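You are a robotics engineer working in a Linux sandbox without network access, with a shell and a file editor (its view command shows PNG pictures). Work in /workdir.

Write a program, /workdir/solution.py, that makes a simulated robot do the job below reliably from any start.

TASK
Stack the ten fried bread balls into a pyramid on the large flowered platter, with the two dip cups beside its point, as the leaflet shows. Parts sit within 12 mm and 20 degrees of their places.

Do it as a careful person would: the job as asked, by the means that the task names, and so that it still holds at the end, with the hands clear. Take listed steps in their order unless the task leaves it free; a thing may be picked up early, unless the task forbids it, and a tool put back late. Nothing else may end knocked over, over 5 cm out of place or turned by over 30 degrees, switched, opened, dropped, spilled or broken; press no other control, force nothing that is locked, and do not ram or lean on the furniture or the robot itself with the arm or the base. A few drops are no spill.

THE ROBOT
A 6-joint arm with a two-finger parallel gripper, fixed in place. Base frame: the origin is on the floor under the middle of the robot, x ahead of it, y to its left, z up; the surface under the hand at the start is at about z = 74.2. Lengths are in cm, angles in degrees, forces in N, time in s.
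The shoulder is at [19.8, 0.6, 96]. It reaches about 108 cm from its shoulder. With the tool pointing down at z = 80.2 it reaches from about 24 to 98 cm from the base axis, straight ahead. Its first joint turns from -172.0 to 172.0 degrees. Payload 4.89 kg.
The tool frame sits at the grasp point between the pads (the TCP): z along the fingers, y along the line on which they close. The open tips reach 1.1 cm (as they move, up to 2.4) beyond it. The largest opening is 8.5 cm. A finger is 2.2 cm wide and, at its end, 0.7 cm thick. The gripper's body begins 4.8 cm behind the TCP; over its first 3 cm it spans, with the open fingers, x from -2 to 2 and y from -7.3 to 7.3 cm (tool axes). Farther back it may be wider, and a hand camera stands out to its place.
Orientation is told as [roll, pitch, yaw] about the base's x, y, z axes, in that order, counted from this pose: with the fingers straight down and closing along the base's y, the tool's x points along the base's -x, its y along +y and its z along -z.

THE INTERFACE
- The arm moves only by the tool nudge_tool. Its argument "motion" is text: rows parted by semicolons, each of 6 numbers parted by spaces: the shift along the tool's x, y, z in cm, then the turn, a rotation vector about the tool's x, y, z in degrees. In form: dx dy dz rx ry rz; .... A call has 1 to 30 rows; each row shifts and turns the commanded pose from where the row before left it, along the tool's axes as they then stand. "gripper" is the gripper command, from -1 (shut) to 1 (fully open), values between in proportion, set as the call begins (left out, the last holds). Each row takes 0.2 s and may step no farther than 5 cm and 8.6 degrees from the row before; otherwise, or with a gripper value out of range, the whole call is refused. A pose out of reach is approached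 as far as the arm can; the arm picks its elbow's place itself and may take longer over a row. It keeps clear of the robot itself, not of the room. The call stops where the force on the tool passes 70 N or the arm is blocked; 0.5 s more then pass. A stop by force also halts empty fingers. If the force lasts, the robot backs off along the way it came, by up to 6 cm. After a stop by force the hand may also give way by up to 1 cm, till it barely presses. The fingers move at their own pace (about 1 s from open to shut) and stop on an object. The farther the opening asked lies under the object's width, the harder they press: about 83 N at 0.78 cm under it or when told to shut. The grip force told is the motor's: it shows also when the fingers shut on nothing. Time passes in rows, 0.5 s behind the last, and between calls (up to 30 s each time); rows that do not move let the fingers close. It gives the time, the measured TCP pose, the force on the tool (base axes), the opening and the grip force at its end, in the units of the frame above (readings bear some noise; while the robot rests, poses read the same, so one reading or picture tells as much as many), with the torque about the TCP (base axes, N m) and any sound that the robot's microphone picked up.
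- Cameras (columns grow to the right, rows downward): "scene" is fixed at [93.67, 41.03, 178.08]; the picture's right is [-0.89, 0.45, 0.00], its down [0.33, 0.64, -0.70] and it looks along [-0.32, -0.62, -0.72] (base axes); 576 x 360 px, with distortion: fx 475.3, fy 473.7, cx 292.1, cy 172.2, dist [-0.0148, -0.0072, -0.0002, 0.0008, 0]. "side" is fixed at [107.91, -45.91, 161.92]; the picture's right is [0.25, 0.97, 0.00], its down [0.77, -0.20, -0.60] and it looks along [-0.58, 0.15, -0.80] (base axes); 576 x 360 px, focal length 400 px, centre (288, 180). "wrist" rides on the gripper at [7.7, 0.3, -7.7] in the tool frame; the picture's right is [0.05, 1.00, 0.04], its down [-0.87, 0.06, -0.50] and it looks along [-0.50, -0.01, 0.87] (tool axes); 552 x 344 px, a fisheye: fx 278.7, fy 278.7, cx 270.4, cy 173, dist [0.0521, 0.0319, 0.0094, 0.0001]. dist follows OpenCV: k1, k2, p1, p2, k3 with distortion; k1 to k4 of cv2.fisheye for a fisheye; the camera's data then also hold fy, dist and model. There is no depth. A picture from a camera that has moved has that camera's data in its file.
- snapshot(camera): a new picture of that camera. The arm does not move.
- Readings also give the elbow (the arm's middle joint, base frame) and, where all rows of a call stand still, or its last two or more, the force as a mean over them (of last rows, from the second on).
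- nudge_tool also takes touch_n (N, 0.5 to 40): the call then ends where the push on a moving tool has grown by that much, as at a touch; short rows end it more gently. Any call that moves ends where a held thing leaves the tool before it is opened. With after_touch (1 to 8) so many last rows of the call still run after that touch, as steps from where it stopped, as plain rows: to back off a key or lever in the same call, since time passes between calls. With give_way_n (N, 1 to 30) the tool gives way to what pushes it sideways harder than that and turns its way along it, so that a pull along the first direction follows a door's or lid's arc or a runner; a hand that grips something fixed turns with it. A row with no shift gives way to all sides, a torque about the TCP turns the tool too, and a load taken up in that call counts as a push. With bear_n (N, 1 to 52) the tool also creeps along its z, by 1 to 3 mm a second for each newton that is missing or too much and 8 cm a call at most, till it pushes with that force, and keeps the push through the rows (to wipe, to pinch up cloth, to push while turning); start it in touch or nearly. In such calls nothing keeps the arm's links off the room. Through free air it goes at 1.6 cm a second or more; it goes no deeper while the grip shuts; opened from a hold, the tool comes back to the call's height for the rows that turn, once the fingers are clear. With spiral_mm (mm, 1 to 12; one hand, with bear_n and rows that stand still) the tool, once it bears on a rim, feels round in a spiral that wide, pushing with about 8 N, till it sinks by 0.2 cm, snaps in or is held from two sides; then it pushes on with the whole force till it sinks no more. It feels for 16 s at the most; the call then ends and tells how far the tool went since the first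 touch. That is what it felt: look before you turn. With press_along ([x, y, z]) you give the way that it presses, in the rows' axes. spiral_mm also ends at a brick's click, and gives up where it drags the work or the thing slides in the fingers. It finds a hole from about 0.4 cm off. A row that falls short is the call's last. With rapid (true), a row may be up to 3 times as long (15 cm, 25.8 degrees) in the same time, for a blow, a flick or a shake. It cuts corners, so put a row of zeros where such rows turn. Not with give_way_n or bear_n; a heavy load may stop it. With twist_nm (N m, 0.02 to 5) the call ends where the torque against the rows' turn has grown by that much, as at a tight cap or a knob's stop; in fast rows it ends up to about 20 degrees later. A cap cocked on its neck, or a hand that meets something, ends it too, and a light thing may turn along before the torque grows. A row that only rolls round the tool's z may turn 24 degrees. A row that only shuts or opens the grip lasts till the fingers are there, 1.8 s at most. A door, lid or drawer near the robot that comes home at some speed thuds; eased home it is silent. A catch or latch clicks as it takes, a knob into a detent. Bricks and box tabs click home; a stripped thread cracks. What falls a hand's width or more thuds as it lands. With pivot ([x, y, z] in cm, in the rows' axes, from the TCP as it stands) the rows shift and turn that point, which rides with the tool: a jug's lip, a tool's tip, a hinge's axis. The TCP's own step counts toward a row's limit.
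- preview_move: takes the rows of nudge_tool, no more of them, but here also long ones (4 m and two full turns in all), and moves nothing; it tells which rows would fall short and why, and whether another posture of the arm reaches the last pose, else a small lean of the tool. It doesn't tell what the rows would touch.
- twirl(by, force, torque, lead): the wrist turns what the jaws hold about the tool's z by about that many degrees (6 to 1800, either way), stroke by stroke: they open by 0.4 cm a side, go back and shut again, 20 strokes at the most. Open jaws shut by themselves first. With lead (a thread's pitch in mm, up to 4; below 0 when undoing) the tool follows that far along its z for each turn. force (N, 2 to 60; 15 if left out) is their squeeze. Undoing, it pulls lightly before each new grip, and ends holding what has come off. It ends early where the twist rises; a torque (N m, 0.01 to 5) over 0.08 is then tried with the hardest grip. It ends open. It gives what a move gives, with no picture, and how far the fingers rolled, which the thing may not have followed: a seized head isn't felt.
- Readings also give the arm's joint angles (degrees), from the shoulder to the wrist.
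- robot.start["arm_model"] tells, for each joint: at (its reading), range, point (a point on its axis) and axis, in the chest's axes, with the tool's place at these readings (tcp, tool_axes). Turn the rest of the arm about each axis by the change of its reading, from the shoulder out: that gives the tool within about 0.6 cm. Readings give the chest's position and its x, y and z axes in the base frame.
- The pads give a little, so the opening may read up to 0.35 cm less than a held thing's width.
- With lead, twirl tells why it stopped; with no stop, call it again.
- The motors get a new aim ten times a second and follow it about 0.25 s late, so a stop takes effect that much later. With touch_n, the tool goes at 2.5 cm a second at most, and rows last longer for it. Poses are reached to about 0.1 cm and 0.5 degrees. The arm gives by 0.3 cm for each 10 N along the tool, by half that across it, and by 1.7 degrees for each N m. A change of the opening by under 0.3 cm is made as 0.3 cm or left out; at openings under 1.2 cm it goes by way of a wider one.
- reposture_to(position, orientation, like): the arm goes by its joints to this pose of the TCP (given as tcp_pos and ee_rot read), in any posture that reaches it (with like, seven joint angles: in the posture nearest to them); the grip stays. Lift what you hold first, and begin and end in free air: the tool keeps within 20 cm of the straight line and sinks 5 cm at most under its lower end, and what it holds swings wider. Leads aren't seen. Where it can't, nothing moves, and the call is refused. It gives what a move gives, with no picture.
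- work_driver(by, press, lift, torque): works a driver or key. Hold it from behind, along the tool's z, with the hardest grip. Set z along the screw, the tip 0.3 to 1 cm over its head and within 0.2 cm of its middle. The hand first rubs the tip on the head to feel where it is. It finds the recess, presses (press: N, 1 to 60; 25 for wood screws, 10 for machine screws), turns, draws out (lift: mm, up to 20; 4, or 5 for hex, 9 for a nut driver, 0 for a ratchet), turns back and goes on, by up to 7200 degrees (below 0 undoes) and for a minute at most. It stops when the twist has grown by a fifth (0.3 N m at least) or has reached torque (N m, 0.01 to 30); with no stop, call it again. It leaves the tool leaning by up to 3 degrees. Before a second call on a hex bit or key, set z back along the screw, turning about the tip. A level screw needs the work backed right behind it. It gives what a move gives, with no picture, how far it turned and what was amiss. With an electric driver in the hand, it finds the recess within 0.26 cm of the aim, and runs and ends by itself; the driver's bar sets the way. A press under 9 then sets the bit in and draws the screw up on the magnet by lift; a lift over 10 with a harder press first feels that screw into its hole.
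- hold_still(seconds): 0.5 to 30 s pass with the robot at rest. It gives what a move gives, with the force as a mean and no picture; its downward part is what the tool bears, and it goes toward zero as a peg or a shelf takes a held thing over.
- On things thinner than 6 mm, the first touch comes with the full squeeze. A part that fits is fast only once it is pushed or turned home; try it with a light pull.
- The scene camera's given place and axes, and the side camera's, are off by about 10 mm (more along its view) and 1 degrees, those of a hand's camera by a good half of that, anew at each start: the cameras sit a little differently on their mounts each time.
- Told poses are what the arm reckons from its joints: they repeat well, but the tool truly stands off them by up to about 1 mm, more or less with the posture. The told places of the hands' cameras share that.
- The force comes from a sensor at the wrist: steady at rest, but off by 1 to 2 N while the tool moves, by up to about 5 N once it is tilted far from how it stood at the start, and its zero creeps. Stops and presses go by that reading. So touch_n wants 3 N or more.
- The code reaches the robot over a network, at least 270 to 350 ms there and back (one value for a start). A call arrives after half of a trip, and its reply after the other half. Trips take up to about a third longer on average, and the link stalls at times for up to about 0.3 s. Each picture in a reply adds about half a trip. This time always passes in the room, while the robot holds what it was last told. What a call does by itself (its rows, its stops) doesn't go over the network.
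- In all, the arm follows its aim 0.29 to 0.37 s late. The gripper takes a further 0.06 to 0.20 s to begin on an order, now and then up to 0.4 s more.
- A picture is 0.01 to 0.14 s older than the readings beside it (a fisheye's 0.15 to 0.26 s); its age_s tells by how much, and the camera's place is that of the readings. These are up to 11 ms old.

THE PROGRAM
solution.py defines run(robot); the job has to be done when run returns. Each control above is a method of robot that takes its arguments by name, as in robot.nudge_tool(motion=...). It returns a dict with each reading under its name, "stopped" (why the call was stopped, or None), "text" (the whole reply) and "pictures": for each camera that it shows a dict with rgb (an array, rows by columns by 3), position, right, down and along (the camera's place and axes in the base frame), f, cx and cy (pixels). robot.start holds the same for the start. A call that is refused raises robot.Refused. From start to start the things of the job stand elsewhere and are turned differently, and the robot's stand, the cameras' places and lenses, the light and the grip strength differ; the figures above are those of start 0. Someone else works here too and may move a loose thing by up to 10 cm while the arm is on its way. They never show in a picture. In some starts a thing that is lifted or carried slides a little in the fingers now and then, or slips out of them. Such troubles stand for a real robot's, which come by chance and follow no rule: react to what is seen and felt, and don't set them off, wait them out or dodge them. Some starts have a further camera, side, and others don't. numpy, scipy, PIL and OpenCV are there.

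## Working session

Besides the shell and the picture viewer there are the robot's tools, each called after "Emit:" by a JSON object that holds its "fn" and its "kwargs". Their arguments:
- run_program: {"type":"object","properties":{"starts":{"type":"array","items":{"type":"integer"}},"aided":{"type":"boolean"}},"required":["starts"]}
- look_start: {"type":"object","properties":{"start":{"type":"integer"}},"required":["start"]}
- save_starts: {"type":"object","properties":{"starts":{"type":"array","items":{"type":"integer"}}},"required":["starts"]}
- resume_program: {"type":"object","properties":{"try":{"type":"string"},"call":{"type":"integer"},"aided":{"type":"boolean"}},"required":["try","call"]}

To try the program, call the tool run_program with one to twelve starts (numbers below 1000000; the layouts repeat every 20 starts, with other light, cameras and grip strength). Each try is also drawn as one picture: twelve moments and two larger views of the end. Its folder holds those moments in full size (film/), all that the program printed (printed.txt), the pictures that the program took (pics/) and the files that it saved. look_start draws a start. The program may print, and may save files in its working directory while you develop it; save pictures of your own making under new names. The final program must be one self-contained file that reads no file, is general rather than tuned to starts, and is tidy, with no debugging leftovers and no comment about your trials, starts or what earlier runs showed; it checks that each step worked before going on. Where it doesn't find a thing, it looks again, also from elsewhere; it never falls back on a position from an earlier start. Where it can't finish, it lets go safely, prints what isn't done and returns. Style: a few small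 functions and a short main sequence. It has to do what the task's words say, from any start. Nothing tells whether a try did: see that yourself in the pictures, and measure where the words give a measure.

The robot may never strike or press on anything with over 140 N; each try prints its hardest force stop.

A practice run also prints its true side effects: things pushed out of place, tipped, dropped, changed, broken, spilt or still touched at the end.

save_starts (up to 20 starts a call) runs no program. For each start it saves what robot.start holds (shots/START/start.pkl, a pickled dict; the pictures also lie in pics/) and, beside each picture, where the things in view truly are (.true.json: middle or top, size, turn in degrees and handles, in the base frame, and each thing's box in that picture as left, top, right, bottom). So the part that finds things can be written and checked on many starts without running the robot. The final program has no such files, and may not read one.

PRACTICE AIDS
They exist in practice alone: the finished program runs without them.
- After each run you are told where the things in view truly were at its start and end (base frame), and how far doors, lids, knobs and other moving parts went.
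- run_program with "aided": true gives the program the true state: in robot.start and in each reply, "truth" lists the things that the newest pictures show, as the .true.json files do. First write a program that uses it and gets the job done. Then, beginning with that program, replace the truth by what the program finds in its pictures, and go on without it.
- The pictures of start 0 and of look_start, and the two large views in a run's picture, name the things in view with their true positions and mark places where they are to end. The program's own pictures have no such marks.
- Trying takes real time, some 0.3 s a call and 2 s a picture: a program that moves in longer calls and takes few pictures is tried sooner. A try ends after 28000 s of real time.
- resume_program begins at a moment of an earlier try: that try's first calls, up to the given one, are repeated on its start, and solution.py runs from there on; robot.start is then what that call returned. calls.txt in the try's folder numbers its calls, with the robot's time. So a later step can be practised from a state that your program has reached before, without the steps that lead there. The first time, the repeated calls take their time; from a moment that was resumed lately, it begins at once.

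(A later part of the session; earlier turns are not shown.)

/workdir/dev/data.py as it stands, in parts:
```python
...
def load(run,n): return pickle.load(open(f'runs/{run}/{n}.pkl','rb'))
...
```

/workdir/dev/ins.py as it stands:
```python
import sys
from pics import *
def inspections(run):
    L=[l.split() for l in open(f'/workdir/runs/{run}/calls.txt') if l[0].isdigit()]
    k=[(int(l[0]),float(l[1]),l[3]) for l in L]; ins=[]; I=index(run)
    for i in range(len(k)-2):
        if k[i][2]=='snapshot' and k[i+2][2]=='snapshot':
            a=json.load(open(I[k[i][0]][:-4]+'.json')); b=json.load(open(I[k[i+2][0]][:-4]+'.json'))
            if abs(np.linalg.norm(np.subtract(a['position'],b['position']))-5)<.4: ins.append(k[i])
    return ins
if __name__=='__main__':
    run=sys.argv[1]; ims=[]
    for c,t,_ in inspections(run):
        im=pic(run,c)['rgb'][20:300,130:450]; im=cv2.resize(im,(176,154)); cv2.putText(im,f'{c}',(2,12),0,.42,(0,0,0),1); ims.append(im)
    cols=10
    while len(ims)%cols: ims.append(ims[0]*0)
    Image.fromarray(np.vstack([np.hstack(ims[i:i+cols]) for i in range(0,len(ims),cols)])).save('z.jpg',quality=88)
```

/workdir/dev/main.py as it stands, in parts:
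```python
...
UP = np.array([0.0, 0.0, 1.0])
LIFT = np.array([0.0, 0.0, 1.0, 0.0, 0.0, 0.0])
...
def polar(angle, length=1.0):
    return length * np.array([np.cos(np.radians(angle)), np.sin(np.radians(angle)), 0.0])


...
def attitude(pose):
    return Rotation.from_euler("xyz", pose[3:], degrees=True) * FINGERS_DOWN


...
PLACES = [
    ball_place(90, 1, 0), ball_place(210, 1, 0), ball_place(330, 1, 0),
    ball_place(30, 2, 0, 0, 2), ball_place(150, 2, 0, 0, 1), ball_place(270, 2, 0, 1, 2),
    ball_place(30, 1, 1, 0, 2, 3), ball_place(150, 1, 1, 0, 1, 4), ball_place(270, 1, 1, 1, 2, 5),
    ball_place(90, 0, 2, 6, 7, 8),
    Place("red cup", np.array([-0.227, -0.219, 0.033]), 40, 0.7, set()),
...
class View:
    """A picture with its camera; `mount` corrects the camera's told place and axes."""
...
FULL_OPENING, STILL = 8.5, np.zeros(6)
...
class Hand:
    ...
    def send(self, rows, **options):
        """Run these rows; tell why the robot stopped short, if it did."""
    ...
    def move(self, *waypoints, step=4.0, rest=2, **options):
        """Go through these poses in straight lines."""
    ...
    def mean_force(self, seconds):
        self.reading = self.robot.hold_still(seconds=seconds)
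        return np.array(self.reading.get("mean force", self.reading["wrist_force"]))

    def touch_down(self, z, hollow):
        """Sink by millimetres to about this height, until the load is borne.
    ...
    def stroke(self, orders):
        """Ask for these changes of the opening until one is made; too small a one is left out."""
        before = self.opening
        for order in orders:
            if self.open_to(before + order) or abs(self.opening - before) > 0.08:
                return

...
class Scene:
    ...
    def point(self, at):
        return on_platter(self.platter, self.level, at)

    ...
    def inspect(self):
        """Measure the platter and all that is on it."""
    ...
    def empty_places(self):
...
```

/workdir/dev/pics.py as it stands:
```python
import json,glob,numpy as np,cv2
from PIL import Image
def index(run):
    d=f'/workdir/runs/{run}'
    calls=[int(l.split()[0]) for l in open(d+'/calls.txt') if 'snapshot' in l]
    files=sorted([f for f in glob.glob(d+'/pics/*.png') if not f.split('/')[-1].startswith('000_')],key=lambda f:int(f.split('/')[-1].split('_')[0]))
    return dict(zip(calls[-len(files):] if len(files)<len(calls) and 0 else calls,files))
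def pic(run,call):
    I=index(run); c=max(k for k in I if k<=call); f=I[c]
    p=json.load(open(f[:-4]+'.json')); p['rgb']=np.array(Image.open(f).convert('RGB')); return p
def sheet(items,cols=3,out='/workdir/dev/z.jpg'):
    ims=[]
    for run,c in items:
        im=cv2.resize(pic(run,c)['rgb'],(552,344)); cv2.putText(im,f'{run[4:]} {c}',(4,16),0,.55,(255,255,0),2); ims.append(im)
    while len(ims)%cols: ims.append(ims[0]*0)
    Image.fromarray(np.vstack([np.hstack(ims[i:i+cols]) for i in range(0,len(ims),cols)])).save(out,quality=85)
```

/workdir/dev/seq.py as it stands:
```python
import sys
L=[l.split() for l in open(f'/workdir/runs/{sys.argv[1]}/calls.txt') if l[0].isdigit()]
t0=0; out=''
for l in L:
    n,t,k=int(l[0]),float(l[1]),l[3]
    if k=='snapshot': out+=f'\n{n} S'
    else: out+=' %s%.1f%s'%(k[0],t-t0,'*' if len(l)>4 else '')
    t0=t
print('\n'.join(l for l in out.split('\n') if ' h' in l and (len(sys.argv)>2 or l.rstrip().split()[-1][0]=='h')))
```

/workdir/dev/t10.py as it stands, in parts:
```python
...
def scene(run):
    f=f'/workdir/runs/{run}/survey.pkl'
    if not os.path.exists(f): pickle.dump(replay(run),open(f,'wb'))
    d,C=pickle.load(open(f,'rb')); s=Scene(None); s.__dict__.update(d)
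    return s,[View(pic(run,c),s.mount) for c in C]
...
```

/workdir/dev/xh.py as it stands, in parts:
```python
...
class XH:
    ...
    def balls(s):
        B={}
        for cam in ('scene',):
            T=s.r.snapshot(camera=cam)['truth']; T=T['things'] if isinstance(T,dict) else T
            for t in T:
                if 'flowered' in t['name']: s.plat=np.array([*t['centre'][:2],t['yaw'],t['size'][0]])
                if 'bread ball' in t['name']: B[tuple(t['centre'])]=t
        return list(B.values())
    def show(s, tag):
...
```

View /workdir/dev/z.jpg

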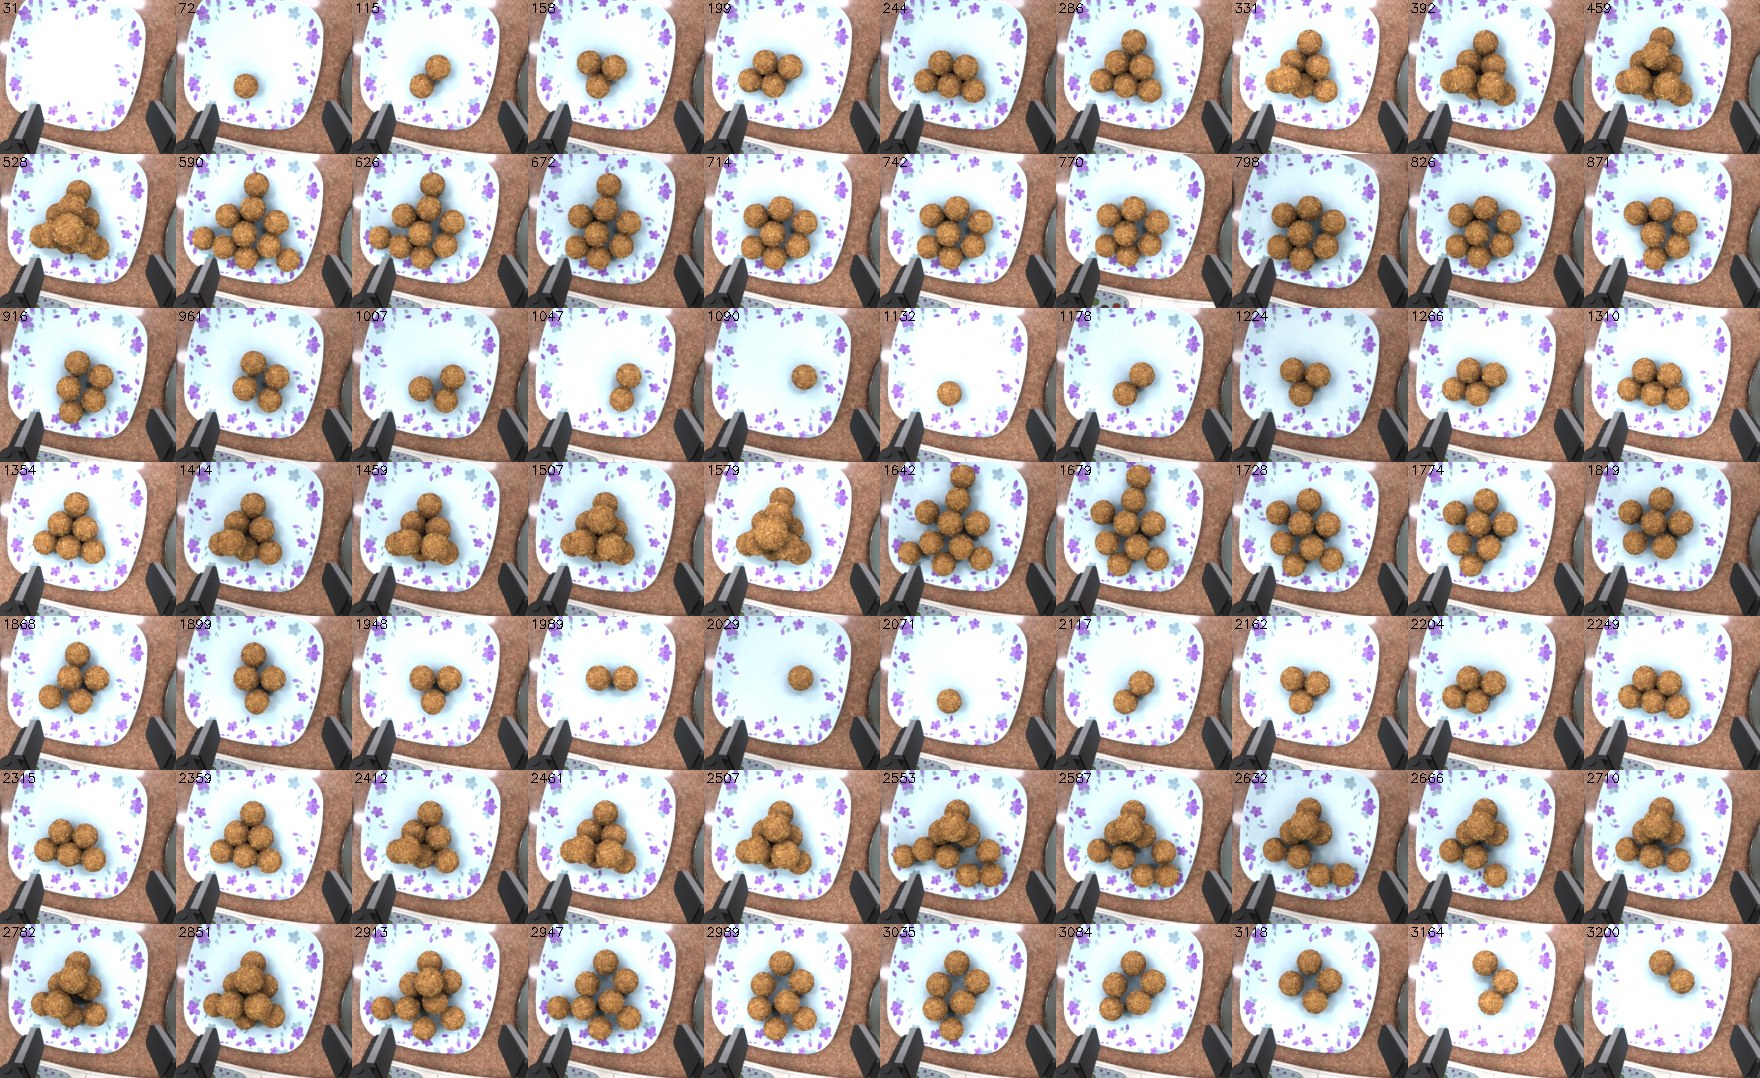

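```bash
cd /workdir/dev
cat t10.py; cat stub.py; cat wrap.py; cat xres.py
```

```text
"""replay the first survey of a run offline from its pictures -> Scene"""
from pics import *
from main import *
import main,pickle,os,sys
np.set_printoptions(precision=2,suppress=True,linewidth=200)
def replay(run):
    I=index(run); K=sorted(I); it=iter(K)
    class H: pose=np.array([22,-58,101,0,0,0.]); camera=np.array([7.7,.3,-7.7])
    s=Scene(H); used=[]
    def view(camera='wrist'):
        c=next(it); used.append(c); return View(pic(run,c),s.mount*('wrist' in I[c]))
    s.view=view; s.look=lambda pose:view()
    def glances():
        while 1: yield view()
    s.glances=glances; s.survey()
    return dict(level=s.level,size=s.size,platter=s.platter,ball_hue=s.ball_hue,mount=s.mount),used[-13:-5]
def scene(run):
    f=f'/workdir/runs/{run}/survey.pkl'
    if not os.path.exists(f): pickle.dump(replay(run),open(f,'wb'))
    d,C=pickle.load(open(f,'rb')); s=Scene(None); s.__dict__.update(d)
    return s,[View(pic(run,c),s.mount) for c in C]
if __name__=='__main__':
    s,V=scene(sys.argv[1]); print(s.ball_hue,s.size,s.level)
    for v in V[3:]:
        print([(p.centre[:2],round(p.radius/.45/s.size,2),round(p.share,2),np.array(p.hue),bool(has_colour('green cup',p.hue,s.ball_hue))) for p in s.outlines(v,'green cup') if apart(p.centre,np.array([31.2,-33.1]))<4])
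def run(robot):
    for _ in range(3):
        q = robot.hold_still(seconds=.5)
        print(q['grip_width'], q['grip_force'], q['tcp_pos'])


# ======== dev wrapper
import sys, time, traceback, contextlib
np.set_printoptions(precision=2, suppress=True, linewidth=200)
_T = dict(things=[], platter=None, n=0, D=None)
def _things(nm): return [t for t in _T['things'] if nm in t['name']]
_NM = {'ball': 'bread ball', 'red cup': 'tomato', 'green cup': 'mint'}
def _near(kind, p):
    L = _things(_NM[kind])
    if not L: return np.full(3, np.nan), None
    c = lambda t: np.array(t['centre'], float) if kind == 'ball' else np.r_[t['centre'][:2], t['foot_top_z'][1]]
    t = min(L, key=lambda t: norm(c(t) - p)); return c(t), t['tilt']
class _Proxy:
    def __init__(s, r): s.r = r; s.start = r.start; s.Refused = r.Refused; s.calls = 0; s.take(r.start); s.trace = []
    def take(s, q):
        T = q.get('truth')
        if T:
            _T['things'] = T['things'] if isinstance(T, dict) else T
            for t in _things('flowered'): _T['platter'] = np.array([*t['centre'][:2], t['yaw'], t['size'][0]])
            for t in _things('bread ball'): _T['D'] = t['size'][0]
    def snapshot(s, **k):
        s.calls += 1; q = s.r.snapshot(**k); s.take(q); return q
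    def hold_still(s, **k):
        s.calls += 1; q = s.r.hold_still(**k); q = dict(q, held=k['seconds']); s.trace.append(q); s.clock = q['clock']; return q
    def nudge_tool(s, **k):
        s.calls += 1; q = s.r.nudge_tool(**k); s.trace.append(dict(q, asked=k.get('gripper'))); s.clock = q['clock']
        snd = [l for l in q['text'].split('\n') if 'sound' in l.lower() or 'heard' in l.lower()]
        if snd: print('   SOUND', s.calls, snd)
        return q
def _after(owner, name, hook):
    f = owner[name] if isinstance(owner, dict) else getattr(owner, name)
    def g(*a, **k):
        _P.trace = []
        out = f(*a, **k)
        try: hook(out, *a, **k)
        except Exception: traceback.print_exc(file=sys.stdout)
        return out
    owner.__setitem__(name, g) if isinstance(owner, dict) else setattr(owner, name, g)
def _h_survey(o, s):
    print('SURVEY call', _P.calls, {k: len(v) for k, v in s.loose.items()}, 'level %.2f' % s.level, 'mount', s.mount, 'hue', s.ball_hue)
def _h_inspect(o, s):
    E = [min([c - s.point(PLACES[i].at) for c in s.served[PLACES[i].kind]], key=norm) for i in sorted(s.filled)]
    print('INSPECT call', _P.calls, 't %.0f' % _P.clock, 'filled', len(s.filled), 'strays', [np.round(c, 1).tolist() for k in SHAPES for c in s.strays(k)],
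          'off', ' '.join('%.0f' % (10 * norm(e[:2])) if norm(e) < 2 else '-' for e in E), 'platter', s.platter)
def _h_measure(o, s, kind, centre):
    print('   look', kind, 'shift', (o - centre)[:2])
def _h_trace(o, v, kind, c, r):
    if sys._getframe(2).f_code.co_name in ('is_still_there', '<listcomp>') and kind != 'ruddy crust': print('   last', o and '%.2f/%.2f' % (apart(o.centre, c), o.share))
def _h_close(o, h, w):
    print('   grip', ' '.join('%.2f%s' % (q['grip_width'] - w, '!' if q['stopped'] else '') for q in _P.trace if q.get('asked') is not None),
          'F %.1f' % np.mean([q['grip_force'] for q in _P.trace[-4:]]), 'max', max(q['grip_force'] for q in _P.trace), 'pose', h.pose, 'r %.1f' % apart(h.pose, SHOULDER))
def _h_down(o, h, z, hollow):
    Q = [q for q in _P.trace if 'held' in q]; f = lambda q: np.array(q.get('mean force', q['wrist_force'])); out = ''
    for p, q in zip(Q, Q[1:]):
        e = f(p) - f(q)
        if q['held'] < 2: last = ' %.2f:%.1f' % (q['tcp_pos'][2] - z, f(q)[2] - f(Q[0])[2])
        elif e[2] > .09: out += last + '(%.2f,%.2f@%.0f)' % (e[2], norm(e[:2]), np.degrees(np.arctan2(e[1], e[0]))); last = ''
    print('   down call', _P.calls, out + last, 'side %.2f' % apart(np.array(Q[0]['tcp_pos']), h.pose), 'gf', Q[-1]['grip_force'])
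def _h_open(o, h, w):
    print('   open', ' '.join('%.2f%s' % (q['grip_width'] - w, '!' if q['stopped'] else '') for q in _P.trace[:-2]), 'peak', max(q['grip_force'] for q in _P.trace))
_run = run
def run(robot):
    global _P
    _P = _Proxy(robot)
    if not _T['n']:
        _T['n'] = 1; G = globals()
        _after(Scene, 'survey', _h_survey); _after(Scene, 'empty_places', _h_inspect); _after(G, 'measure', _h_measure); _after(G, 'trace', _h_trace)
        _after(Hand, 'grip_gently', _h_close); _after(Hand, 'grip_firmly', _h_close); _after(Hand, 'touch_down', _h_down); _after(Hand, 'let_go', _h_open)
    t0 = time.process_time()
    with open('log.txt', 'w') as f, contextlib.redirect_stdout(f):
        try: _run(_P)
        except Exception: traceback.print_exc(file=sys.stdout)
        print('END calls', _P.calls, 'cpu %.0f' % (time.process_time() - t0))


_hand, _scene = Hand.__init__, Scene.__init__
def _h(self, robot):
    self.robot, self.load = robot, None
    self.reading = robot.hold_still(seconds=.5)
    camera = robot.snapshot(camera="wrist")["pictures"]["wrist"]["position"]
    self.camera = attitude(self.pose).inv().apply(camera - self.pose[:3])
def _s(self, hand):
    _scene(self, hand)
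    self.__dict__.update({k: np.array(v) for k, v in {'level': 75.98568668680979, 'size': 4.5758884233971235, 'platter': [59.553133964913215, -27.29221077002419, -167.79646732078604, 28.072935112865785], 'ball_hue': [0.22382128238677979, 0.5021712779998779], 'mount': [0.07268035358741841, 0.008654720745811894, 1.816131921048437, -0.2799224935444006, -0.38229688566929443, -0.18411817011362397]}.items()}, calibrated=True)
Hand.__init__, Scene.__init__ = _h, _s
```

```bash
cd /workdir/dev && cat > t11.py <<'E'
from t10 import *
from ins import inspections
def insp(run,s,c):
    it=iter([c,c+2]); s.viewpoint=lambda *a,**k:np.zeros(6); s.look=lambda p:View(pic(run,next(it)),s.mount)
    s.inspect(); s.empty_places()
    x,y,yaw,w=s.platter; A=np.array([polar(yaw),polar(yaw+90),UP]); out=[]
    for b in s.served['ball']:
        g=[b-s.point(p.at) for p in PLACES[:10]]; i=int(np.argmin(norm(g,axis=1))); e=A@g[i]
        r=e@polar(PLACES[i].heading); t=e@polar(PLACES[i].heading+90)
        out.append((i,'%d%s(%+.0f %+.0f z%+.0f)'%(i,'' if i in s.filled else 'X',10*r,10*t,10*e[2])))
    print(c,' '.join(o for _,o in sorted(out)))
if __name__=='__main__':
    run=sys.argv[1]; s,_=scene(run); print(run,s.size,s.level)
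    C=[int(c) for c in sys.argv[2:]] or [c for c,_,_ in inspections(run)][6:11]
    for c in C: insp(run,s,c)
E
python3 t11.py 071_start162 158 286 331 392 459 528 1354 1414 1459 1507 1579 2359 2412 2461 2507 2710 2782 2851; python3 t11.py 070_start144 297 351 396 444 1146 1195 1258 1319 2038 2089 2138 2204 2269;  python3 t11.py 071_start152;  python3 t11.py 071_start157; grep -h -A8 '"fried bread ball"' ../shots/2/pics/*scene.true.json | head -30 | tr -d ' \n'
```

```text
071_start162 4.511915167423454 77.10435775659994
158 0(-2 +2 z-0) 1(-2 +1 z+0) 2(-0 -0 z-0)
286 0(-0 +1 z+0) 1(-1 -1 z+0) 2(-1 -1 z+0) 3(-1 -1 z-1) 4(-2 -1 z+0) 5(-0 -0 z-0)
331 0(-2 +1 z-1) 1(-1 -1 z-2) 2(+0 -2 z-3) 4(-2 -1 z-2) 5(+1 -0 z-2) 6(-0 +1 z-3)
392 1(-0 +3 z-0) 2(-0 -2 z-1) 4(+4 -1 z-0) 5(+1 +0 z-1) 6(+0 -0 z-2) 7(+3 +0 z-4)
459 1(-0 +2 z+2) 4(+5 -2 z+3) 5(+5 +0 z+1) 6(+2 +0 z-2) 7(+3 -0 z-4) 8(+4 +3 z-4)
528 4(+5 -2 z+0) 5(+7 +2 z-2) 6(+5 +0 z-4) 7(+4 -1 z-6) 8(+4 +3 z-5) 9X(-0 +0 z-9)
1354 0(-1 -0 z-0) 1(-0 -1 z+0) 2(-1 +0 z+0) 3(-0 -0 z-0) 4(-2 +0 z+1) 5(-1 +0 z+0)
1414 1(-1 +0 z+1) 2(+1 +0 z+2) 4(-2 -1 z+0) 5(-1 -0 z+1) 6(-1 +1 z-1)
1459 1(-1 +1 z+1) 2(+1 -1 z+0) 3(-1 +1 z+1) 5(-1 +1 z+0) 6(-1 +1 z-2) 7(-1 +1 z-1)
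1507 5(-0 +1 z+2) 6(+1 +1 z-2) 7(-0 +0 z-0) 8(-1 -0 z-0)
1579 5X(+10 -2 z-1) 6(+2 +2 z-4) 7(+1 +2 z-3) 8X(+7 -2 z-5) 9X(-7 -3 z-8)
2359 0(-1 -1 z+1) 1(-3 +1 z+1) 2(-1 +1 z+1) 3(-1 +0 z+1) 4(-3 -1 z+4) 5(-2 +2 z+0)
2412 0(-1 -2 z-1) 1(-2 +1 z-2) 2(-1 -0 z-0) 4(-2 +0 z+1) 5(-1 +2 z-2) 6(-1 -0 z-3)
2461 1(-2 +1 z-0) 2(-1 -1 z-0) 4(+1 -1 z+3) 5(-2 -0 z-1) 6(+1 -1 z-2) 7(-3 -0 z-1)
2507 4(+1 +0 z+3) 6(+1 -1 z-1) 7(-3 -1 z-1) 8(-0 +1 z+0)
2710 0(+2 -4 z+1) 1(+6 +9 z+2) 2(+1 -2 z+1) 3(+1 -3 z+2) 4(-3 +0 z+1) 5(+3 +3 z+1) 8(+3 +2 z-1)
2782 0(+6 +3 z+0) 1(+2 +8 z+1) 3(+2 -3 z+1) 4(-1 +1 z-1) 5(+3 +2 z+0) 6(-3 +4 z-5) 8(+3 +2 z-3)
2851 0(+10 +3 z+2) 3(+12 -4 z+2) 4(+3 +3 z+1) 5(+2 +1 z+2) 6(+2 +4 z-7) 7X(-3 +1 z-8) 8(+3 +0 z-2)
070_start144 4.661576110559731 76.31314454429028
297 0(-0 +0 z-1) 1(-1 +0 z-1) 2(-1 +1 z-1) 3(-2 +0 z-1) 4(+0 -0 z-2) 5(+1 -1 z-1)
351 0(-0 -2 z+3) 1(-1 +1 z+2) 2(+1 -2 z+2) 4(-0 +0 z+2) 5(-0 +0 z+2) 6(-0 -0 z-1)
396 1(-1 +0 z+0) 2(+1 -2 z-1) 5(+0 -0 z-1) 6(+1 -1 z-4) 7(+0 +0 z-2)
444 2(-0 -2 z+2) 5(-1 +1 z+1) 6(+1 -0 z-3) 7(+0 -1 z-1) 8(+1 +1 z-1)
1146 0(-1 -1 z-0) 1(+0 +1 z-0) 2(-2 +1 z-1) 3(-0 +1 z-1) 4(-1 -1 z-0) 5(-0 -0 z-0)
1195 0(-0 +1 z+1) 1(-1 -1 z+1) 2(-1 -2 z+1) 4(-2 -0 z+1) 5(-1 +0 z+1) 6(-0 -0 z-0)
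1258 1(+1 +3 z+0) 2(-1 -1 z+1) 5(-1 -0 z+0) 6(+0 +0 z-1) 7(-1 +0 z-0)
1319 5(+3 -0 z-1) 6(+1 +0 z-2) 7(-0 +0 z-1) 8(+1 -1 z-2)
2038 0(+0 -0 z+0) 1(-0 +0 z+2) 2(-2 -0 z-0) 3(-1 +1 z+2) 4(-2 -2 z+0) 5(-0 +1 z-0)
2089 0(+1 +1 z-1) 1(+0 +0 z+1) 2(-1 -1 z-1) 3(+1 -0 z+2) 4(-1 -1 z-1) 5(+0 +2 z-1) 6(-1 +0 z-2)
2138 1(+1 +2 z+3) 2(-0 -1 z+1) 3(+1 +0 z+3) 5(-0 +0 z+1) 6(-2 +1 z-1) 7(+0 -1 z-1)
2204 1(+3 -2 z+3) 2(+1 +1 z+1) 3(+3 -0 z+2) 5(+1 +2 z-0) 6(-1 +1 z-2) 7(+1 -1 z-1) 8(-1 +1 z-3)
2269 1(+5 +0 z+4) 2(+2 +1 z+2) 3(+4 +0 z+4) 5(+5 +1 z+0) 6(+1 +1 z-2) 7(+2 -1 z-1) 8(+2 +2 z-3) 9(-1 -1 z-4)
071_start152 4.44611894613663 75.90072485322904
295 0(-1 +0 z-0) 1(-1 -0 z-1) 2(-0 +1 z-0) 3(-0 -1 z-0) 4(-0 -1 z-0) 5(+1 +1 z-1)
344 1(-0 -0 z-1) 2(+0 -1 z-1) 4(-1 +0 z-1) 5(-0 +0 z-1) 6(-0 +1 z-2)
396 1(+1 +0 z+1) 2(-2 -2 z+2) 5(-0 +0 z+0) 6(+0 +0 z-1) 7(-0 +1 z-1)
440 5(+4 -2 z-3) 6(+1 +1 z-3) 7(-1 +0 z-3) 8(-0 +1 z-3)
492 5(-0 +0 z-1) 6(+4 -2 z-4) 7(+0 -0 z-2) 8(+1 +0 z-2) 9(+0 -1 z-3)
071_start157 4.148516880598101 76.4769231552515
310 0(-1 +2 z-0) 1(-1 +1 z+0) 2(+0 -1 z-1) 3(-2 -1 z-1) 4(-1 -0 z-0) 5(-1 +1 z+0)
361 0(-1 -1 z+1) 1(-1 +1 z-0) 2(+1 -2 z-1) 4(-1 +0 z-0) 5(-1 -2 z-0) 6(-1 -1 z-1)
415 1(-0 +1 z-1) 2(+1 -2 z-0) 4(-1 -0 z+0) 5(-0 +1 z-1) 6(-1 -1 z-2) 7(-1 -0 z-3)
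467 4(+0 +2 z-1) 5(+1 +1 z-2) 6(-1 -0 z-3) 7(-1 +0 z-3) 8(+1 +1 z-2)
513 4(-2 +0 z+3) 5(+0 -0 z+0) 6(-1 -0 z-1) 7(-0 +0 z-0) 8(+1 +0 z+0)
{"time_s":0.0,"things":[{"name":"friedbreadball","centre":[15.0,-61.5,77.1],"size":[4.4,4.4,4.3],"yaw":31.0,"tilt":0,"foot_top_z":[74.9,79.2],"box":[407,308,433,334]},{"name":"friedbreadball","centre":[70.4,-31.6,77.1],"size":[4.4,4.4,4.3],"yaw":20.0,"tilt":0,"foot_top_z":[74.9,79.2],"box":[254,141,271,157]},{"name":"friedbreadball","centre":[27.0,-62.6,77.1],"size":[4.4,4.4,4.3],"yaw":-23.0,"tilt":0,"foot_top_z":[74.9,79.2],"box":[399,258,421,281]},{"name":"friedbreadball","centre":[77.6,-29.4,77.1],"size":[4.4,4.4,4.3],"yaw":-161.0,"tilt":0,"foot_top_z":[74.9,79.2],"box":[247,126,263,142]},{"name":"friedbreadball","centre":[30.0,-56.1,77.1],"size":[4.4,4.4,4.3],"yaw":-36.0,"tilt":0,"foot_top_z":[74.9,79.2],"box":[365,248,388,270]},{"name":"friedbreadball","centre":[75.4,-22.7,77.1],"size":[4.4,4.4,4.3],"yaw":15.0,"tilt":0,"foot_top_z":[74.9,79.2],"box":[223,131,240,148]},{"name":"friedbreadball","centre":[23.0,-52.0,77.1],"size":[4.4,4.4,4.3],"yaw":141.0,"tilt":0,"foot_top_z":[74.9,79.2],"box":[351,276,375,300]},{"name":"friedbreadball","centre":[69.1,-17.8,77.1],"size":[4.4,4.4,4.3],"yaw":176.0,"tilt":0,"foot_top_z":[74.9,79.2],"box":[203,144,221,162]},{"name":"friedbreadball","centre":[17.6,-54.5,77.1],"size":[4.4,4.4,4.3],"yaw":-150.0,"tilt":0,"foot_top_z":[74.9,79.2],"box":[368,298,394,325]},{"name":"friedbreadball","centre":[65.8,-26.6,77.1],"size":[4.4,4.4,4.3],"yaw":101.0,"tilt":0,"foot_top_z":[74.9,79.2],"box":[235,150,252,168]},{"name":"tomatosaucecup","centre":[56.4,-15.9,76.1],"size":[4.4,4.4,3.0],"yaw":178.0,"tilt":0,"foot_top_z":[74.5,77.6],"box":[190,176,209,195]},{"name":"mintchutneycup","centre":[20.3,-35.0,76.1],"size":[4.4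,4.4,3.0],"yaw":37.0,"tilt":0,"foot_top_z":[74.5,77.6],"box":[265,291,290,319]},{"name":"steeldrainingplate","centre":[71.6,-25.5,75.2],"size":[22.5,22.2,1.3],"yaw":41.0,"tilt":0,"foot_top_z":[74.5,75.8],"box":[201,128,280,176]},{"name":"largefloweredplatter","centre":[45.6,-42.0,75.5],"size":[27.1,27.1,1.8],"yaw":-150.0,"tilt":0,"foot_top_z":[74.5,76.4],"box":[239,169,372,264]}]}
```

```bash
cd /workdir/dev
python3 seq.py 070_start144 all | awk '{n=$1} (n>440&&n<495)||(n>1315&&n<1400)||(n>2200&&n<2270)'; echo; python3 seq.py 071_start162 all | awk '{n=$1} (n>330&&n<530)||(n>1505&&n<1580)||(n>2505&&n<2555)'; sed -n 1,5p ../runs/070_start144/calls.txt; cat xh.py; cat x7.py; ls
```

```text
451 S n2.8 n1.6 n1.8 n1.4 n1.4 h1.3 h1.3 h1.4 n1.6 h1.3 h1.4 h1.3
466 S n2.2 n2.0 h1.4 n1.3 h2.4 n1.4 h2.4 n1.4 h2.3 h5.8 n1.4 h2.3 h5.8 n1.4 h2.3 h5.8 n1.4 h2.4 h5.8 n1.4 n1.3 n1.4 n2.0 n2.0 n3.1
494 S n2.7 n4.6 n2.7 n1.6 n1.6 n1.5 n1.5 h1.4 h1.3 h1.3 n1.5 h1.4 h1.3 h1.4 n4.0 n2.8 n2.1 h1.3 n1.4 h2.4 n1.3 h2.4 h5.8 n1.4 h2.3 h5.9 n1.4 h2.4 h5.8 n1.4 h2.4 n1.4 n1.3 n1.5 n1.9 n2.0 n5.0
1326 S n2.9 n1.5 n1.6 n1.5 n1.6 h1.3 h1.4 h1.4 n1.8 h1.3 h1.3 h1.3
1341 S n2.2 n1.9 h1.4 n1.4 h2.3 n1.4 h2.3 h5.8 n1.4 h2.3 h5.9 n1.4 h2.3 h5.8 n1.4 h2.4 h5.9 n1.4 h2.3 h5.8 n1.4 h2.3 h5.9 n1.3 h2.4 h5.9 n1.3 h2.4 h5.9 n1.3 h2.4 h5.8 n1.4 h2.4 h5.8 n1.4 h2.3 h5.8 n1.5 h2.3 h5.9 n1.4 h2.3 h5.8 n1.4 h2.4 h5.9 n1.3 h2.4 n1.4 n1.4 n1.3 n2.0 n2.0 n3.1
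1399 S n2.8 n3.4 n2.7 n1.6 n1.8 n2.0 n1.4 h1.4 h1.3 h1.3 n1.6 h1.3 h1.3 h1.3 n4.7 n2.8 n2.0 h1.3 n1.3 h2.4 n1.4 h2.3 h5.8 n1.4 h2.3 h5.9 n1.3 h2.3 h5.9 n1.4 h2.3 h5.8 n1.4 h2.4 h5.8 n1.3 h2.4 n1.4 n1.3 n1.4 n2.0 n2.0 n3.8
2211 S n2.9 n1.6 n1.7 n1.4 n1.4 h1.3 h1.3 h1.3 n1.7 h1.3 h1.3 h1.4
2226 S n2.1 n1.8 h1.3 n1.4 h2.3 n1.5 h2.3 n1.4 h2.4 h5.8 n1.3 h2.3 h5.9 n1.4 h2.4 h5.8 n1.4 h2.4 h5.8 n1.4 h2.4 h5.8 n1.4 h2.4 h5.8 n1.4 h2.4 h5.8 n1.4 h2.3 h5.9 n1.5 h2.4 h5.8 n1.5 h2.3 n1.4 n1.4 n1.4 n2.0 n1.9 n3.2

338 S n2.9 n1.6 n1.8 n1.4 n1.4 h1.3 h1.4 h1.4 n1.5 h1.4 h1.4 h1.4
353 S n3.6 n2.0 h1.4 n1.4 h2.3 n1.4 h2.4 h5.8 n1.4 h2.4 h5.8 n1.4 h2.4 h5.8 n1.4 h2.3 h5.9 n1.4 h2.3 h5.9 n1.4 h2.3 h5.8 n1.4 h2.5 h5.9 n1.4 h2.3 h5.9 n1.4 h2.3 h5.8 n1.4 n1.5 n1.4 n1.9 n2.0 n3.8
399 S n2.9 n1.6 n1.6 n1.4 n1.4 h1.3 h1.3 h1.4 n1.8 h1.3 h1.4 h1.3
414 S n3.5 n2.0 h1.4 n1.4 h2.3 n1.4 h2.3 h5.9 n1.4 h2.3 h5.9 n1.4 h2.3 h5.8 n1.7 h2.3 h5.9 n1.3 h2.4 h5.8 n1.4 h2.4 h5.8 n1.4 h2.4 h5.9 n1.4 h2.3 h5.9 n1.4 h2.3 h5.9 n1.4 h2.4 h5.9 n1.4 h2.3 h5.9 n1.4 n1.4 n1.3 n2.0 n2.0 n3.2
466 S n2.8 n1.6 n1.6 n1.4 n1.5 h1.3 h1.4 h1.3 n1.8 h1.3 h1.4 h1.3
481 S n2.2 n1.9 h1.4 n1.4 h2.3 n1.4 h2.4 h5.8 n1.4 h2.4 h5.8 n1.4 h2.4 h5.8 n1.4 h2.3 h5.9 n1.4 h2.3 h5.9 n1.4 h2.3 h5.9 n1.4 h2.3 h5.8 n1.4 h2.4 h5.8 n1.4 h2.3 h5.9 n1.4 h2.4 h5.8 n1.4 h2.3 h5.9 n1.4 h2.3 n1.4 n1.4 n1.4 n2.0 n2.0 n2.8
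1514 S n2.9 n1.6 n1.8 n1.4 n1.3 h1.4 h1.3 h1.4 n1.8 h1.3 h1.4 h1.3
1529 S n2.2 n2.0 h1.3 n1.4 h2.3 n1.5 h2.3 n1.4 h2.4 h5.8 n1.4 h2.4 h5.9 n1.4 h2.4 h5.8 n1.4 h2.4 h5.8 n1.5 h2.3 h5.9 n1.4 h2.3 h5.9 n1.3 h2.4 h5.9 n1.4 h2.3 h5.8 n1.4 h2.3 h5.9 n1.4 h2.4 h5.8 n1.4 h2.4 h5.8 n1.4 h2.4 h5.9 n1.3 n1.5 n1.4 n2.0 n2.0 n2.8
2514 S n2.8 n1.6 n1.8 n1.4 n1.4 h1.3 h1.4 h1.3 n1.6 h1.4 h1.4 h1.4
2529 S n2.2 n2.1 h1.4 n1.4 h2.3 n1.4 h2.4 h5.8 n1.4 h2.3 h5.9 n1.4 h2.3 h5.9 n1.3 h2.4 h5.8 n1.5 n1.3 n1.5 n2.0 n1.7 n2.8
1 0.2 s snapshot
2 4.5 s nudge_tool
3 4.8 s snapshot
4 9.2 s nudge_tool
5 9.6 s snapshot

np.set_printoptions(precision=2, suppress=True, linewidth=200)
class XH:
    def __init__(s, robot):
        s.r=robot; h=s.h=Hand.__new__(Hand); h.robot=robot; h.load=None; h.reading=robot.hold_still(seconds=.5); s.ref=None
    def balls(s):
        B={}
        for cam in ('scene',):
            T=s.r.snapshot(camera=cam)['truth']; T=T['things'] if isinstance(T,dict) else T
            for t in T:
                if 'flowered' in t['name']: s.plat=np.array([*t['centre'][:2],t['yaw'],t['size'][0]])
                if 'bread ball' in t['name']: B[tuple(t['centre'])]=t
        return list(B.values())
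    def show(s, tag):
        B=s.balls(); c=on_platter(s.plat,0,MIDDLE); P=lambda t:np.array(t['centre'],float)
        B=[t for t in B if apart(P(t),c)<13]
        if s.ref is None:
            s.ref=[]
            for t in sorted(B,key=lambda t:(round((t['centre'][2]-min(P(u)[2] for u in B))/3.5),-round(apart(P(t),c)/2.7))):
                p=P(t); s.ref.append(p); d=p-c
                print('   r %.2f a %.0f z %.2f tilt %s'%(norm(d[:2]),(np.degrees(np.arctan2(d[1],d[0]))-s.plat[2])%360,p[2],t['tilt']),end=';')
            print(t['size'], s.plat); s.last=list(s.ref)
        out=[]
        for i,p in enumerate(s.ref):
            t=min(B,key=lambda t:norm(P(t)-s.last[i])); q=P(t)
            if norm(q-s.last[i])>2: out.append('-'); continue
            s.last[i]=q; out.append('%.0f/%.0f/%d'%(100*(apart(q,c)-apart(p,c)),100*(q[2]-p[2]),t['tilt']))
        h=s.h; f=h.reading.get('mean force',h.reading['wrist_force'])
        print(tag,'z %.2f w %.2f F'%(h.pose[2],h.opening),np.array(f),' '.join(out))
def run(robot):
    x=XH(robot); h=x.h; x.show('start'); f=h.open_to
    def g(w):
        r=f(w); print('  ask %.2f -> %.2f'%(w,h.opening),r); return r
    h.open_to=g
    for i in range(4):
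        h.stroke(1); x.show('open gf %.1f'%h.reading['grip_force'])
    h.move(h.pose+5*LIFT,step=1.5,rest=1); x.show('up')
aided_build.py
an.py
base.py
cam.py
chk.py
data.py
drop.py
ed.py
ins.py
lay.py
leaf_rect.png
lg.sh
main.py
main_v1.py
main_v3.py
main_v4.py
main_v5.py
main_v5_clean.py
main_v6.py
main_v7.py
main_v8.py
mounts.pkl
o.txt
pics.py
plat.py
seq.py
sheet.py
sheet_scene0.png
sheet_scene1.png
sheet_side0.png
sheet_side1.png
sheet_wrist0.png
sheet_wrist1.png
stub.py
sum.sh
t1.py
t10.py
t11.py
t2.py
t3.py
t4.py
t5.py
t6.py
t7.py
t8.py
t9.py
vis.py
wrap.py
x1.py
x10.py
x11.py
x12.py
x13.py
x14.py
x2.py
x3.py
x4.py
x5.py
x6.py
x7.py
x8.py
x9.py
xh.py
xres.py
z.jpg
z.png
```

```bash
cd /workdir/dev
cat > x15.py <<'E'
def clear(x):
    h=x.h; B=[np.array(t['centre'],float) for t in x.balls()]; A=attitude(h.pose).inv()
    L=sorted([A.apply(b-h.pose[:3]) for b in B],key=norm); out='held %s'%L[0]
    for l in L[1:4]:
        q=np.array([np.clip(l[0],-1.1,1.1),np.sign(l[1])*np.clip(abs(l[1]),h.opening/2,h.opening/2+.7),2.24])
        out+=' | d %.2f tip %.2f'%(norm(l-L[0]),norm(l-q)-D/2)
    print('        ',out)
def run(robot):
    x=XH(robot); h=x.h; x.show('start'); clear(x)
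    pose=h.pose; pose[2]=Z
    h.move(pose+1.0*LIFT,step=1.0,touch_n=5); h.move(pose+.55*LIFT,step=.2)
    mf=h.mean_force
    def g(s):
        f=mf(s)
        if s>2: x.show('ebb %s'%(g.f-f)); clear(x)
        g.f=f; return f
    h.mean_force=g
    h.touch_down(Z,True); x.show('down'); clear(x)
    for i in range(3):
        h.stroke((0.235, 0.3, 0.4, 0.6)); x.show('open gf %.1f'%h.reading['grip_force']); clear(x)
    h.move(h.pose+5*LIFT,step=1.5,rest=1); x.show('up')
E
(cat main.py xh.py x15.py; echo "Z,D=85.306,4.6") > ../solution.py; grep -o '"size": *\[[^]]*\]' ../shots/4/pics/*scene.true.json | head -3; python3 -c "
import json,glob
T=json.load(open(glob.glob('../shots/4/pics/*scene.true.json')[0]))['things']; print([t['size'] for t in T])"
```

```text
"size": [4.6, 4.6, 4.5]
"size": [4.6, 4.6, 4.5]
"size": [4.6, 4.6, 4.5]
[[4.6, 4.6, 4.5], [4.6, 4.6, 4.5], [4.6, 4.6, 4.5], [4.6, 4.6, 4.5], [4.6, 4.6, 4.5], [4.6, 4.6, 4.5], [4.6, 4.6, 4.5], [4.6, 4.6, 4.5], [4.6, 4.6, 4.5], [4.6, 4.6, 4.5], [4.6, 4.6, 3.2], [4.6, 4.6, 3.2], [28.2, 28.2, 1.9], [21.6, 21.3, 1.4]]
```

Emit:
{"fn": "resume_program", "kwargs": {"try": "070_start144", "call": 466, "aided": true}}

```text
start 144: the program ran to its end; ended at 1065 s after 55 calls; force stops 0; side effects: none; picture: runs/072_start144/film.png
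truly, at the start (base frame, cm): fried bread ball middle [37.9, -44.2, 76.3], turned 83.0 degrees; fried bread ball middle [70.4, 12.8, 76.3], turned -130.0 degrees; fried bread ball middle [46.5, -43.0, 76.3], turned 60.0 degrees; fried bread ball middle [79.1, 14.5, 76.3], turned 69.0 degrees; fried bread ball middle [47.3, -36.8, 76.3], turned 38.0 degrees; fried bread ball middle [76.3, 22.8, 76.3], turned 50.0 degrees; fried bread ball middle [41.5, -32.0, 76.3], turned 140.0 degrees; fried bread ball middle [69.4, 21.2, 76.3], turned -136.0 degrees; fried bread ball middle [35.1, -38.1, 76.3], turned 108.0 degrees; fried bread ball middle [64.9, 15.8, 76.3], turned -93.0 degrees; tomato sauce cup middle [51.3, 11.0, 75.3], turned -134.0 degrees; mint chutney cup middle [27.1, -27.2, 75.3], turned -121.0 degrees; steel draining plate middle [43.2, -39.7, 74.4], turned 41.0 degrees
truly, at the end (base frame, cm): fried bread ball middle [54.1, -14.5, 76.4], turned 123.0 degrees; fried bread ball middle [57.4, -18.5, 76.4], turned 143.0 degrees; fried bread ball middle [68.2, -9.6, 76.6], turned 81.0 degrees; fried bread ball middle [60.1, -14.4, 76.7], turned 37.0 degrees; fried bread ball middle [57.1, -23.1, 76.7], turned -7.0 degrees; fried bread ball middle [55.0, -9.2, 76.6], turned 40.0 degrees; fried bread ball middle [63.8, -17.0, 76.4], turned 118.0 degrees; fried bread ball middle [63.9, -11.4, 76.4], turned -99.0 degrees; fried bread ball middle [59.7, -9.3, 76.4], turned 20.0 degrees; fried bread ball middle [50.6, -5.8, 76.4], turned -134.0 degrees; tomato sauce cup middle [51.3, 11.0, 75.3], turned -134.0 degrees; mint chutney cup middle [27.1, -27.2, 75.3], turned -121.0 degrees; large flowered platter middle [57.0, -11.6, 74.6], turned -131.0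 degrees; platter leaflet middle [84.3, -26.5, 87.9], turned -124.0 degrees; steel draining plate middle [43.2, -39.7, 74.4], turned 41.0 degrees; steel draining plate middle [72.0, 18.2, 74.4], turned 50.0 degrees
lt 0;   r 2.97 a 29 z 79.90 tilt 5;   r 2.92 a 271 z 80.10 tilt 1;   r 2.92 a 149 z 80.10 tilt 5;   r 0.10 a 235 z 85.90 tilt 1;[4.6, 4.6, 4.5] [  57.   -11.6 -131.    28.2]
start z 87.22 w 4.29 F [ 0.43  0.75 -0.73] 0/0/0 0/0/0 0/0/0 0/0/0 0/0/0 0/0/0 0/0/5 0/0/1 0/0/5 0/0/1
         held [0.03 0.02 1.32] | d 6.46 tip 3.29 | d 6.49 tip 2.60 | d 6.73 tip 2.79
ebb [ 0.   -0.01  0.07] z 85.54 w 4.29 F [ 0.27  0.09 -0.46] 0/0/0 0/0/0 0/0/0 0/0/0 0/0/0 0/0/0 0/0/5 0/0/1 0/0/5 0/-170/1
         held [0.06 0.03 1.34] | d 5.03 tip 0.92 | d 4.99 tip 1.92 | d 5.28 tip 1.12
ebb [-0.02  0.01 -0.02] z 85.42 w 4.29 F [ 0.38  0.21 -0.2 ] 0/0/0 0/0/0 0/0/0 0/0/0 0/0/0 0/0/0 0/0/5 0/0/1 0/0/5 6/-180/1
         held [0.07 0.02 1.32] | d 4.86 tip 1.82 | d 5.00 tip 0.81 | d 5.19 tip 1.01
ebb [-0.01  0.13  0.  ] z 85.30 w 4.29 F [-0.22 -0.02 -0.93] 0/0/0 0/0/0 0/0/0 0/0/0 0/0/0 0/0/0 0/0/5 0/0/1 0/0/5 6/-190/1
         held [0.06 0.03 1.3 ] | d 4.78 tip 1.74 | d 4.93 tip 0.70 | d 5.10 tip 0.89
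ebb [ 0.05 -0.02  0.12] z 85.19 w 4.29 F [-0.54 -0.15 -0.55] 0/0/0 0/0/0 7/0/0 0/0/0 0/0/0 0/0/0 0/0/5 0/0/1 0/0/5 6/-200/1
         held [0.06 0.03 1.29] | d 4.70 tip 1.66 | d 4.85 tip 0.59 | d 5.02 tip 0.78
ebb [-0.02  0.01  0.01] z 85.18 w 4.29 F [-0.32 -0.12 -0.69] 0/0/0 0/0/0 7/0/0 0/0/0 0/0/0 0/0/0 0/0/5 0/0/1 0/0/5 2/-210/1
         held [0.02 0.04 1.38] | d 4.65 tip 0.56 | d 4.71 tip 1.64 | d 4.97 tip 0.76
ebb [-0.02  0.    0.15] z 85.07 w 4.29 F [-0.04 -0.02 -0.68] 13/0/0 0/0/0 7/0/0 0/0/0 0/0/0 0/0/0 0/0/5 0/0/1 0/0/4 2/-220/1
         held [0.04 0.03 1.37] | d 4.57 tip 0.45 | d 4.64 tip 1.56 | d 4.89 tip 0.64
down z 85.07 w 4.29 F [-0.04 -0.02 -0.68] 13/0/0 0/0/0 7/0/0 0/0/0 0/0/0 0/0/0 0/0/5 0/0/1 0/0/4 2/-220/1
         held [0.04 0.03 1.37] | d 4.57 tip 0.45 | d 4.64 tip 1.56 | d 4.89 tip 0.64
open gf 0.0 z 85.08 w 4.55 F [-0.01 -0.06 -0.34] -32/0/0 -45/0/0 -29/20/68 177/0/0 -128/30/46 106/0/0 - - - -
         held [-1.88 -0.15  8.37] | d 5.12 tip 4.20 | d 6.01 tip 4.42 | d 7.28 tip 5.52
open gf 0.1 z 85.07 w 4.85 F [ 0.09 -0.08 -0.13] -32/0/0 -45/0/0 -29/20/68 177/0/0 -121/30/46 106/0/0 - - - -
         held [-1.89 -0.16  8.36] | d 5.12 tip 4.18 | d 6.01 tip 4.39 | d 7.28 tip 5.55
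open gf 0.1 z 85.07 w 5.15 F [ 0.05 -0.12 -0.14] -32/0/0 -45/0/0 -29/20/68 177/0/0 -121/30/46 106/0/0 - - - -
         held [-1.89 -0.16  8.36] | d 5.12 tip 4.17 | d 6.01 tip 4.36 | d 7.28 tip 5.59
up z 90.08 w 5.15 F [-0.3 -0.6 -0.9] -32/0/0 -45/0/0 -29/20/68 177/0/0 -121/30/46 106/0/0 - - - -
```

```bash
cd /workdir/dev
cat > x16.py <<'E'
def clear(x):
    h=x.h; B=[np.array(t['centre'],float) for t in x.balls()]; A=attitude(h.pose).inv()
    L=sorted([A.apply(b-h.pose[:3]) for b in B],key=norm); S=sorted(L[1:4],key=lambda l:l[1]); tips=[]
    for l in S:
        q=np.array([np.clip(l[0],-1.1,1.1),np.sign(l[1])*np.clip(abs(l[1]),h.opening/2,h.opening/2+.7),2.24]); tips.append(norm(l-q)-D/2)
    return 'held %.2f d %s tip %.2f'%(L[0][2],np.array([norm(l-L[0]) for l in S]),min(tips))
def run(robot):
    x=XH(robot); h=x.h; x.show('start')
    pose=h.pose; pose[2]=Z; pose[:2]+=SHIFT
    h.move(pose+1.0*LIFT,step=1.0,touch_n=5); h.move(pose+.25*LIFT,step=.2); h.mean_force(2)
    while h.pose[2]>END:
        h.send([np.r_[0,0,.1,0,0,0],STILL]); F=[]; zs=[]
        for s in (.5,.5,.5,5): F.append(h.mean_force(s)); zs.append(h.pose[2])
        print('ebbs',*(f-F[-1] for f in F[:-1]),np.array(zs)-zs[-1]); x.show('   '+clear(x))
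    for i in range(3):
        h.stroke((0.235, 0.3, 0.4, 0.6)); h.mean_force(2)
        if i!=1: x.show('open '+clear(x))
    h.move(h.pose+5*LIFT,step=1.5,rest=1); x.show('up')
E
(cat main.py xh.py x16.py; echo "Z,D,END,SHIFT=85.306,4.6,84.9,(0,0)") > ../solution.py
```

```text
(no output)
```

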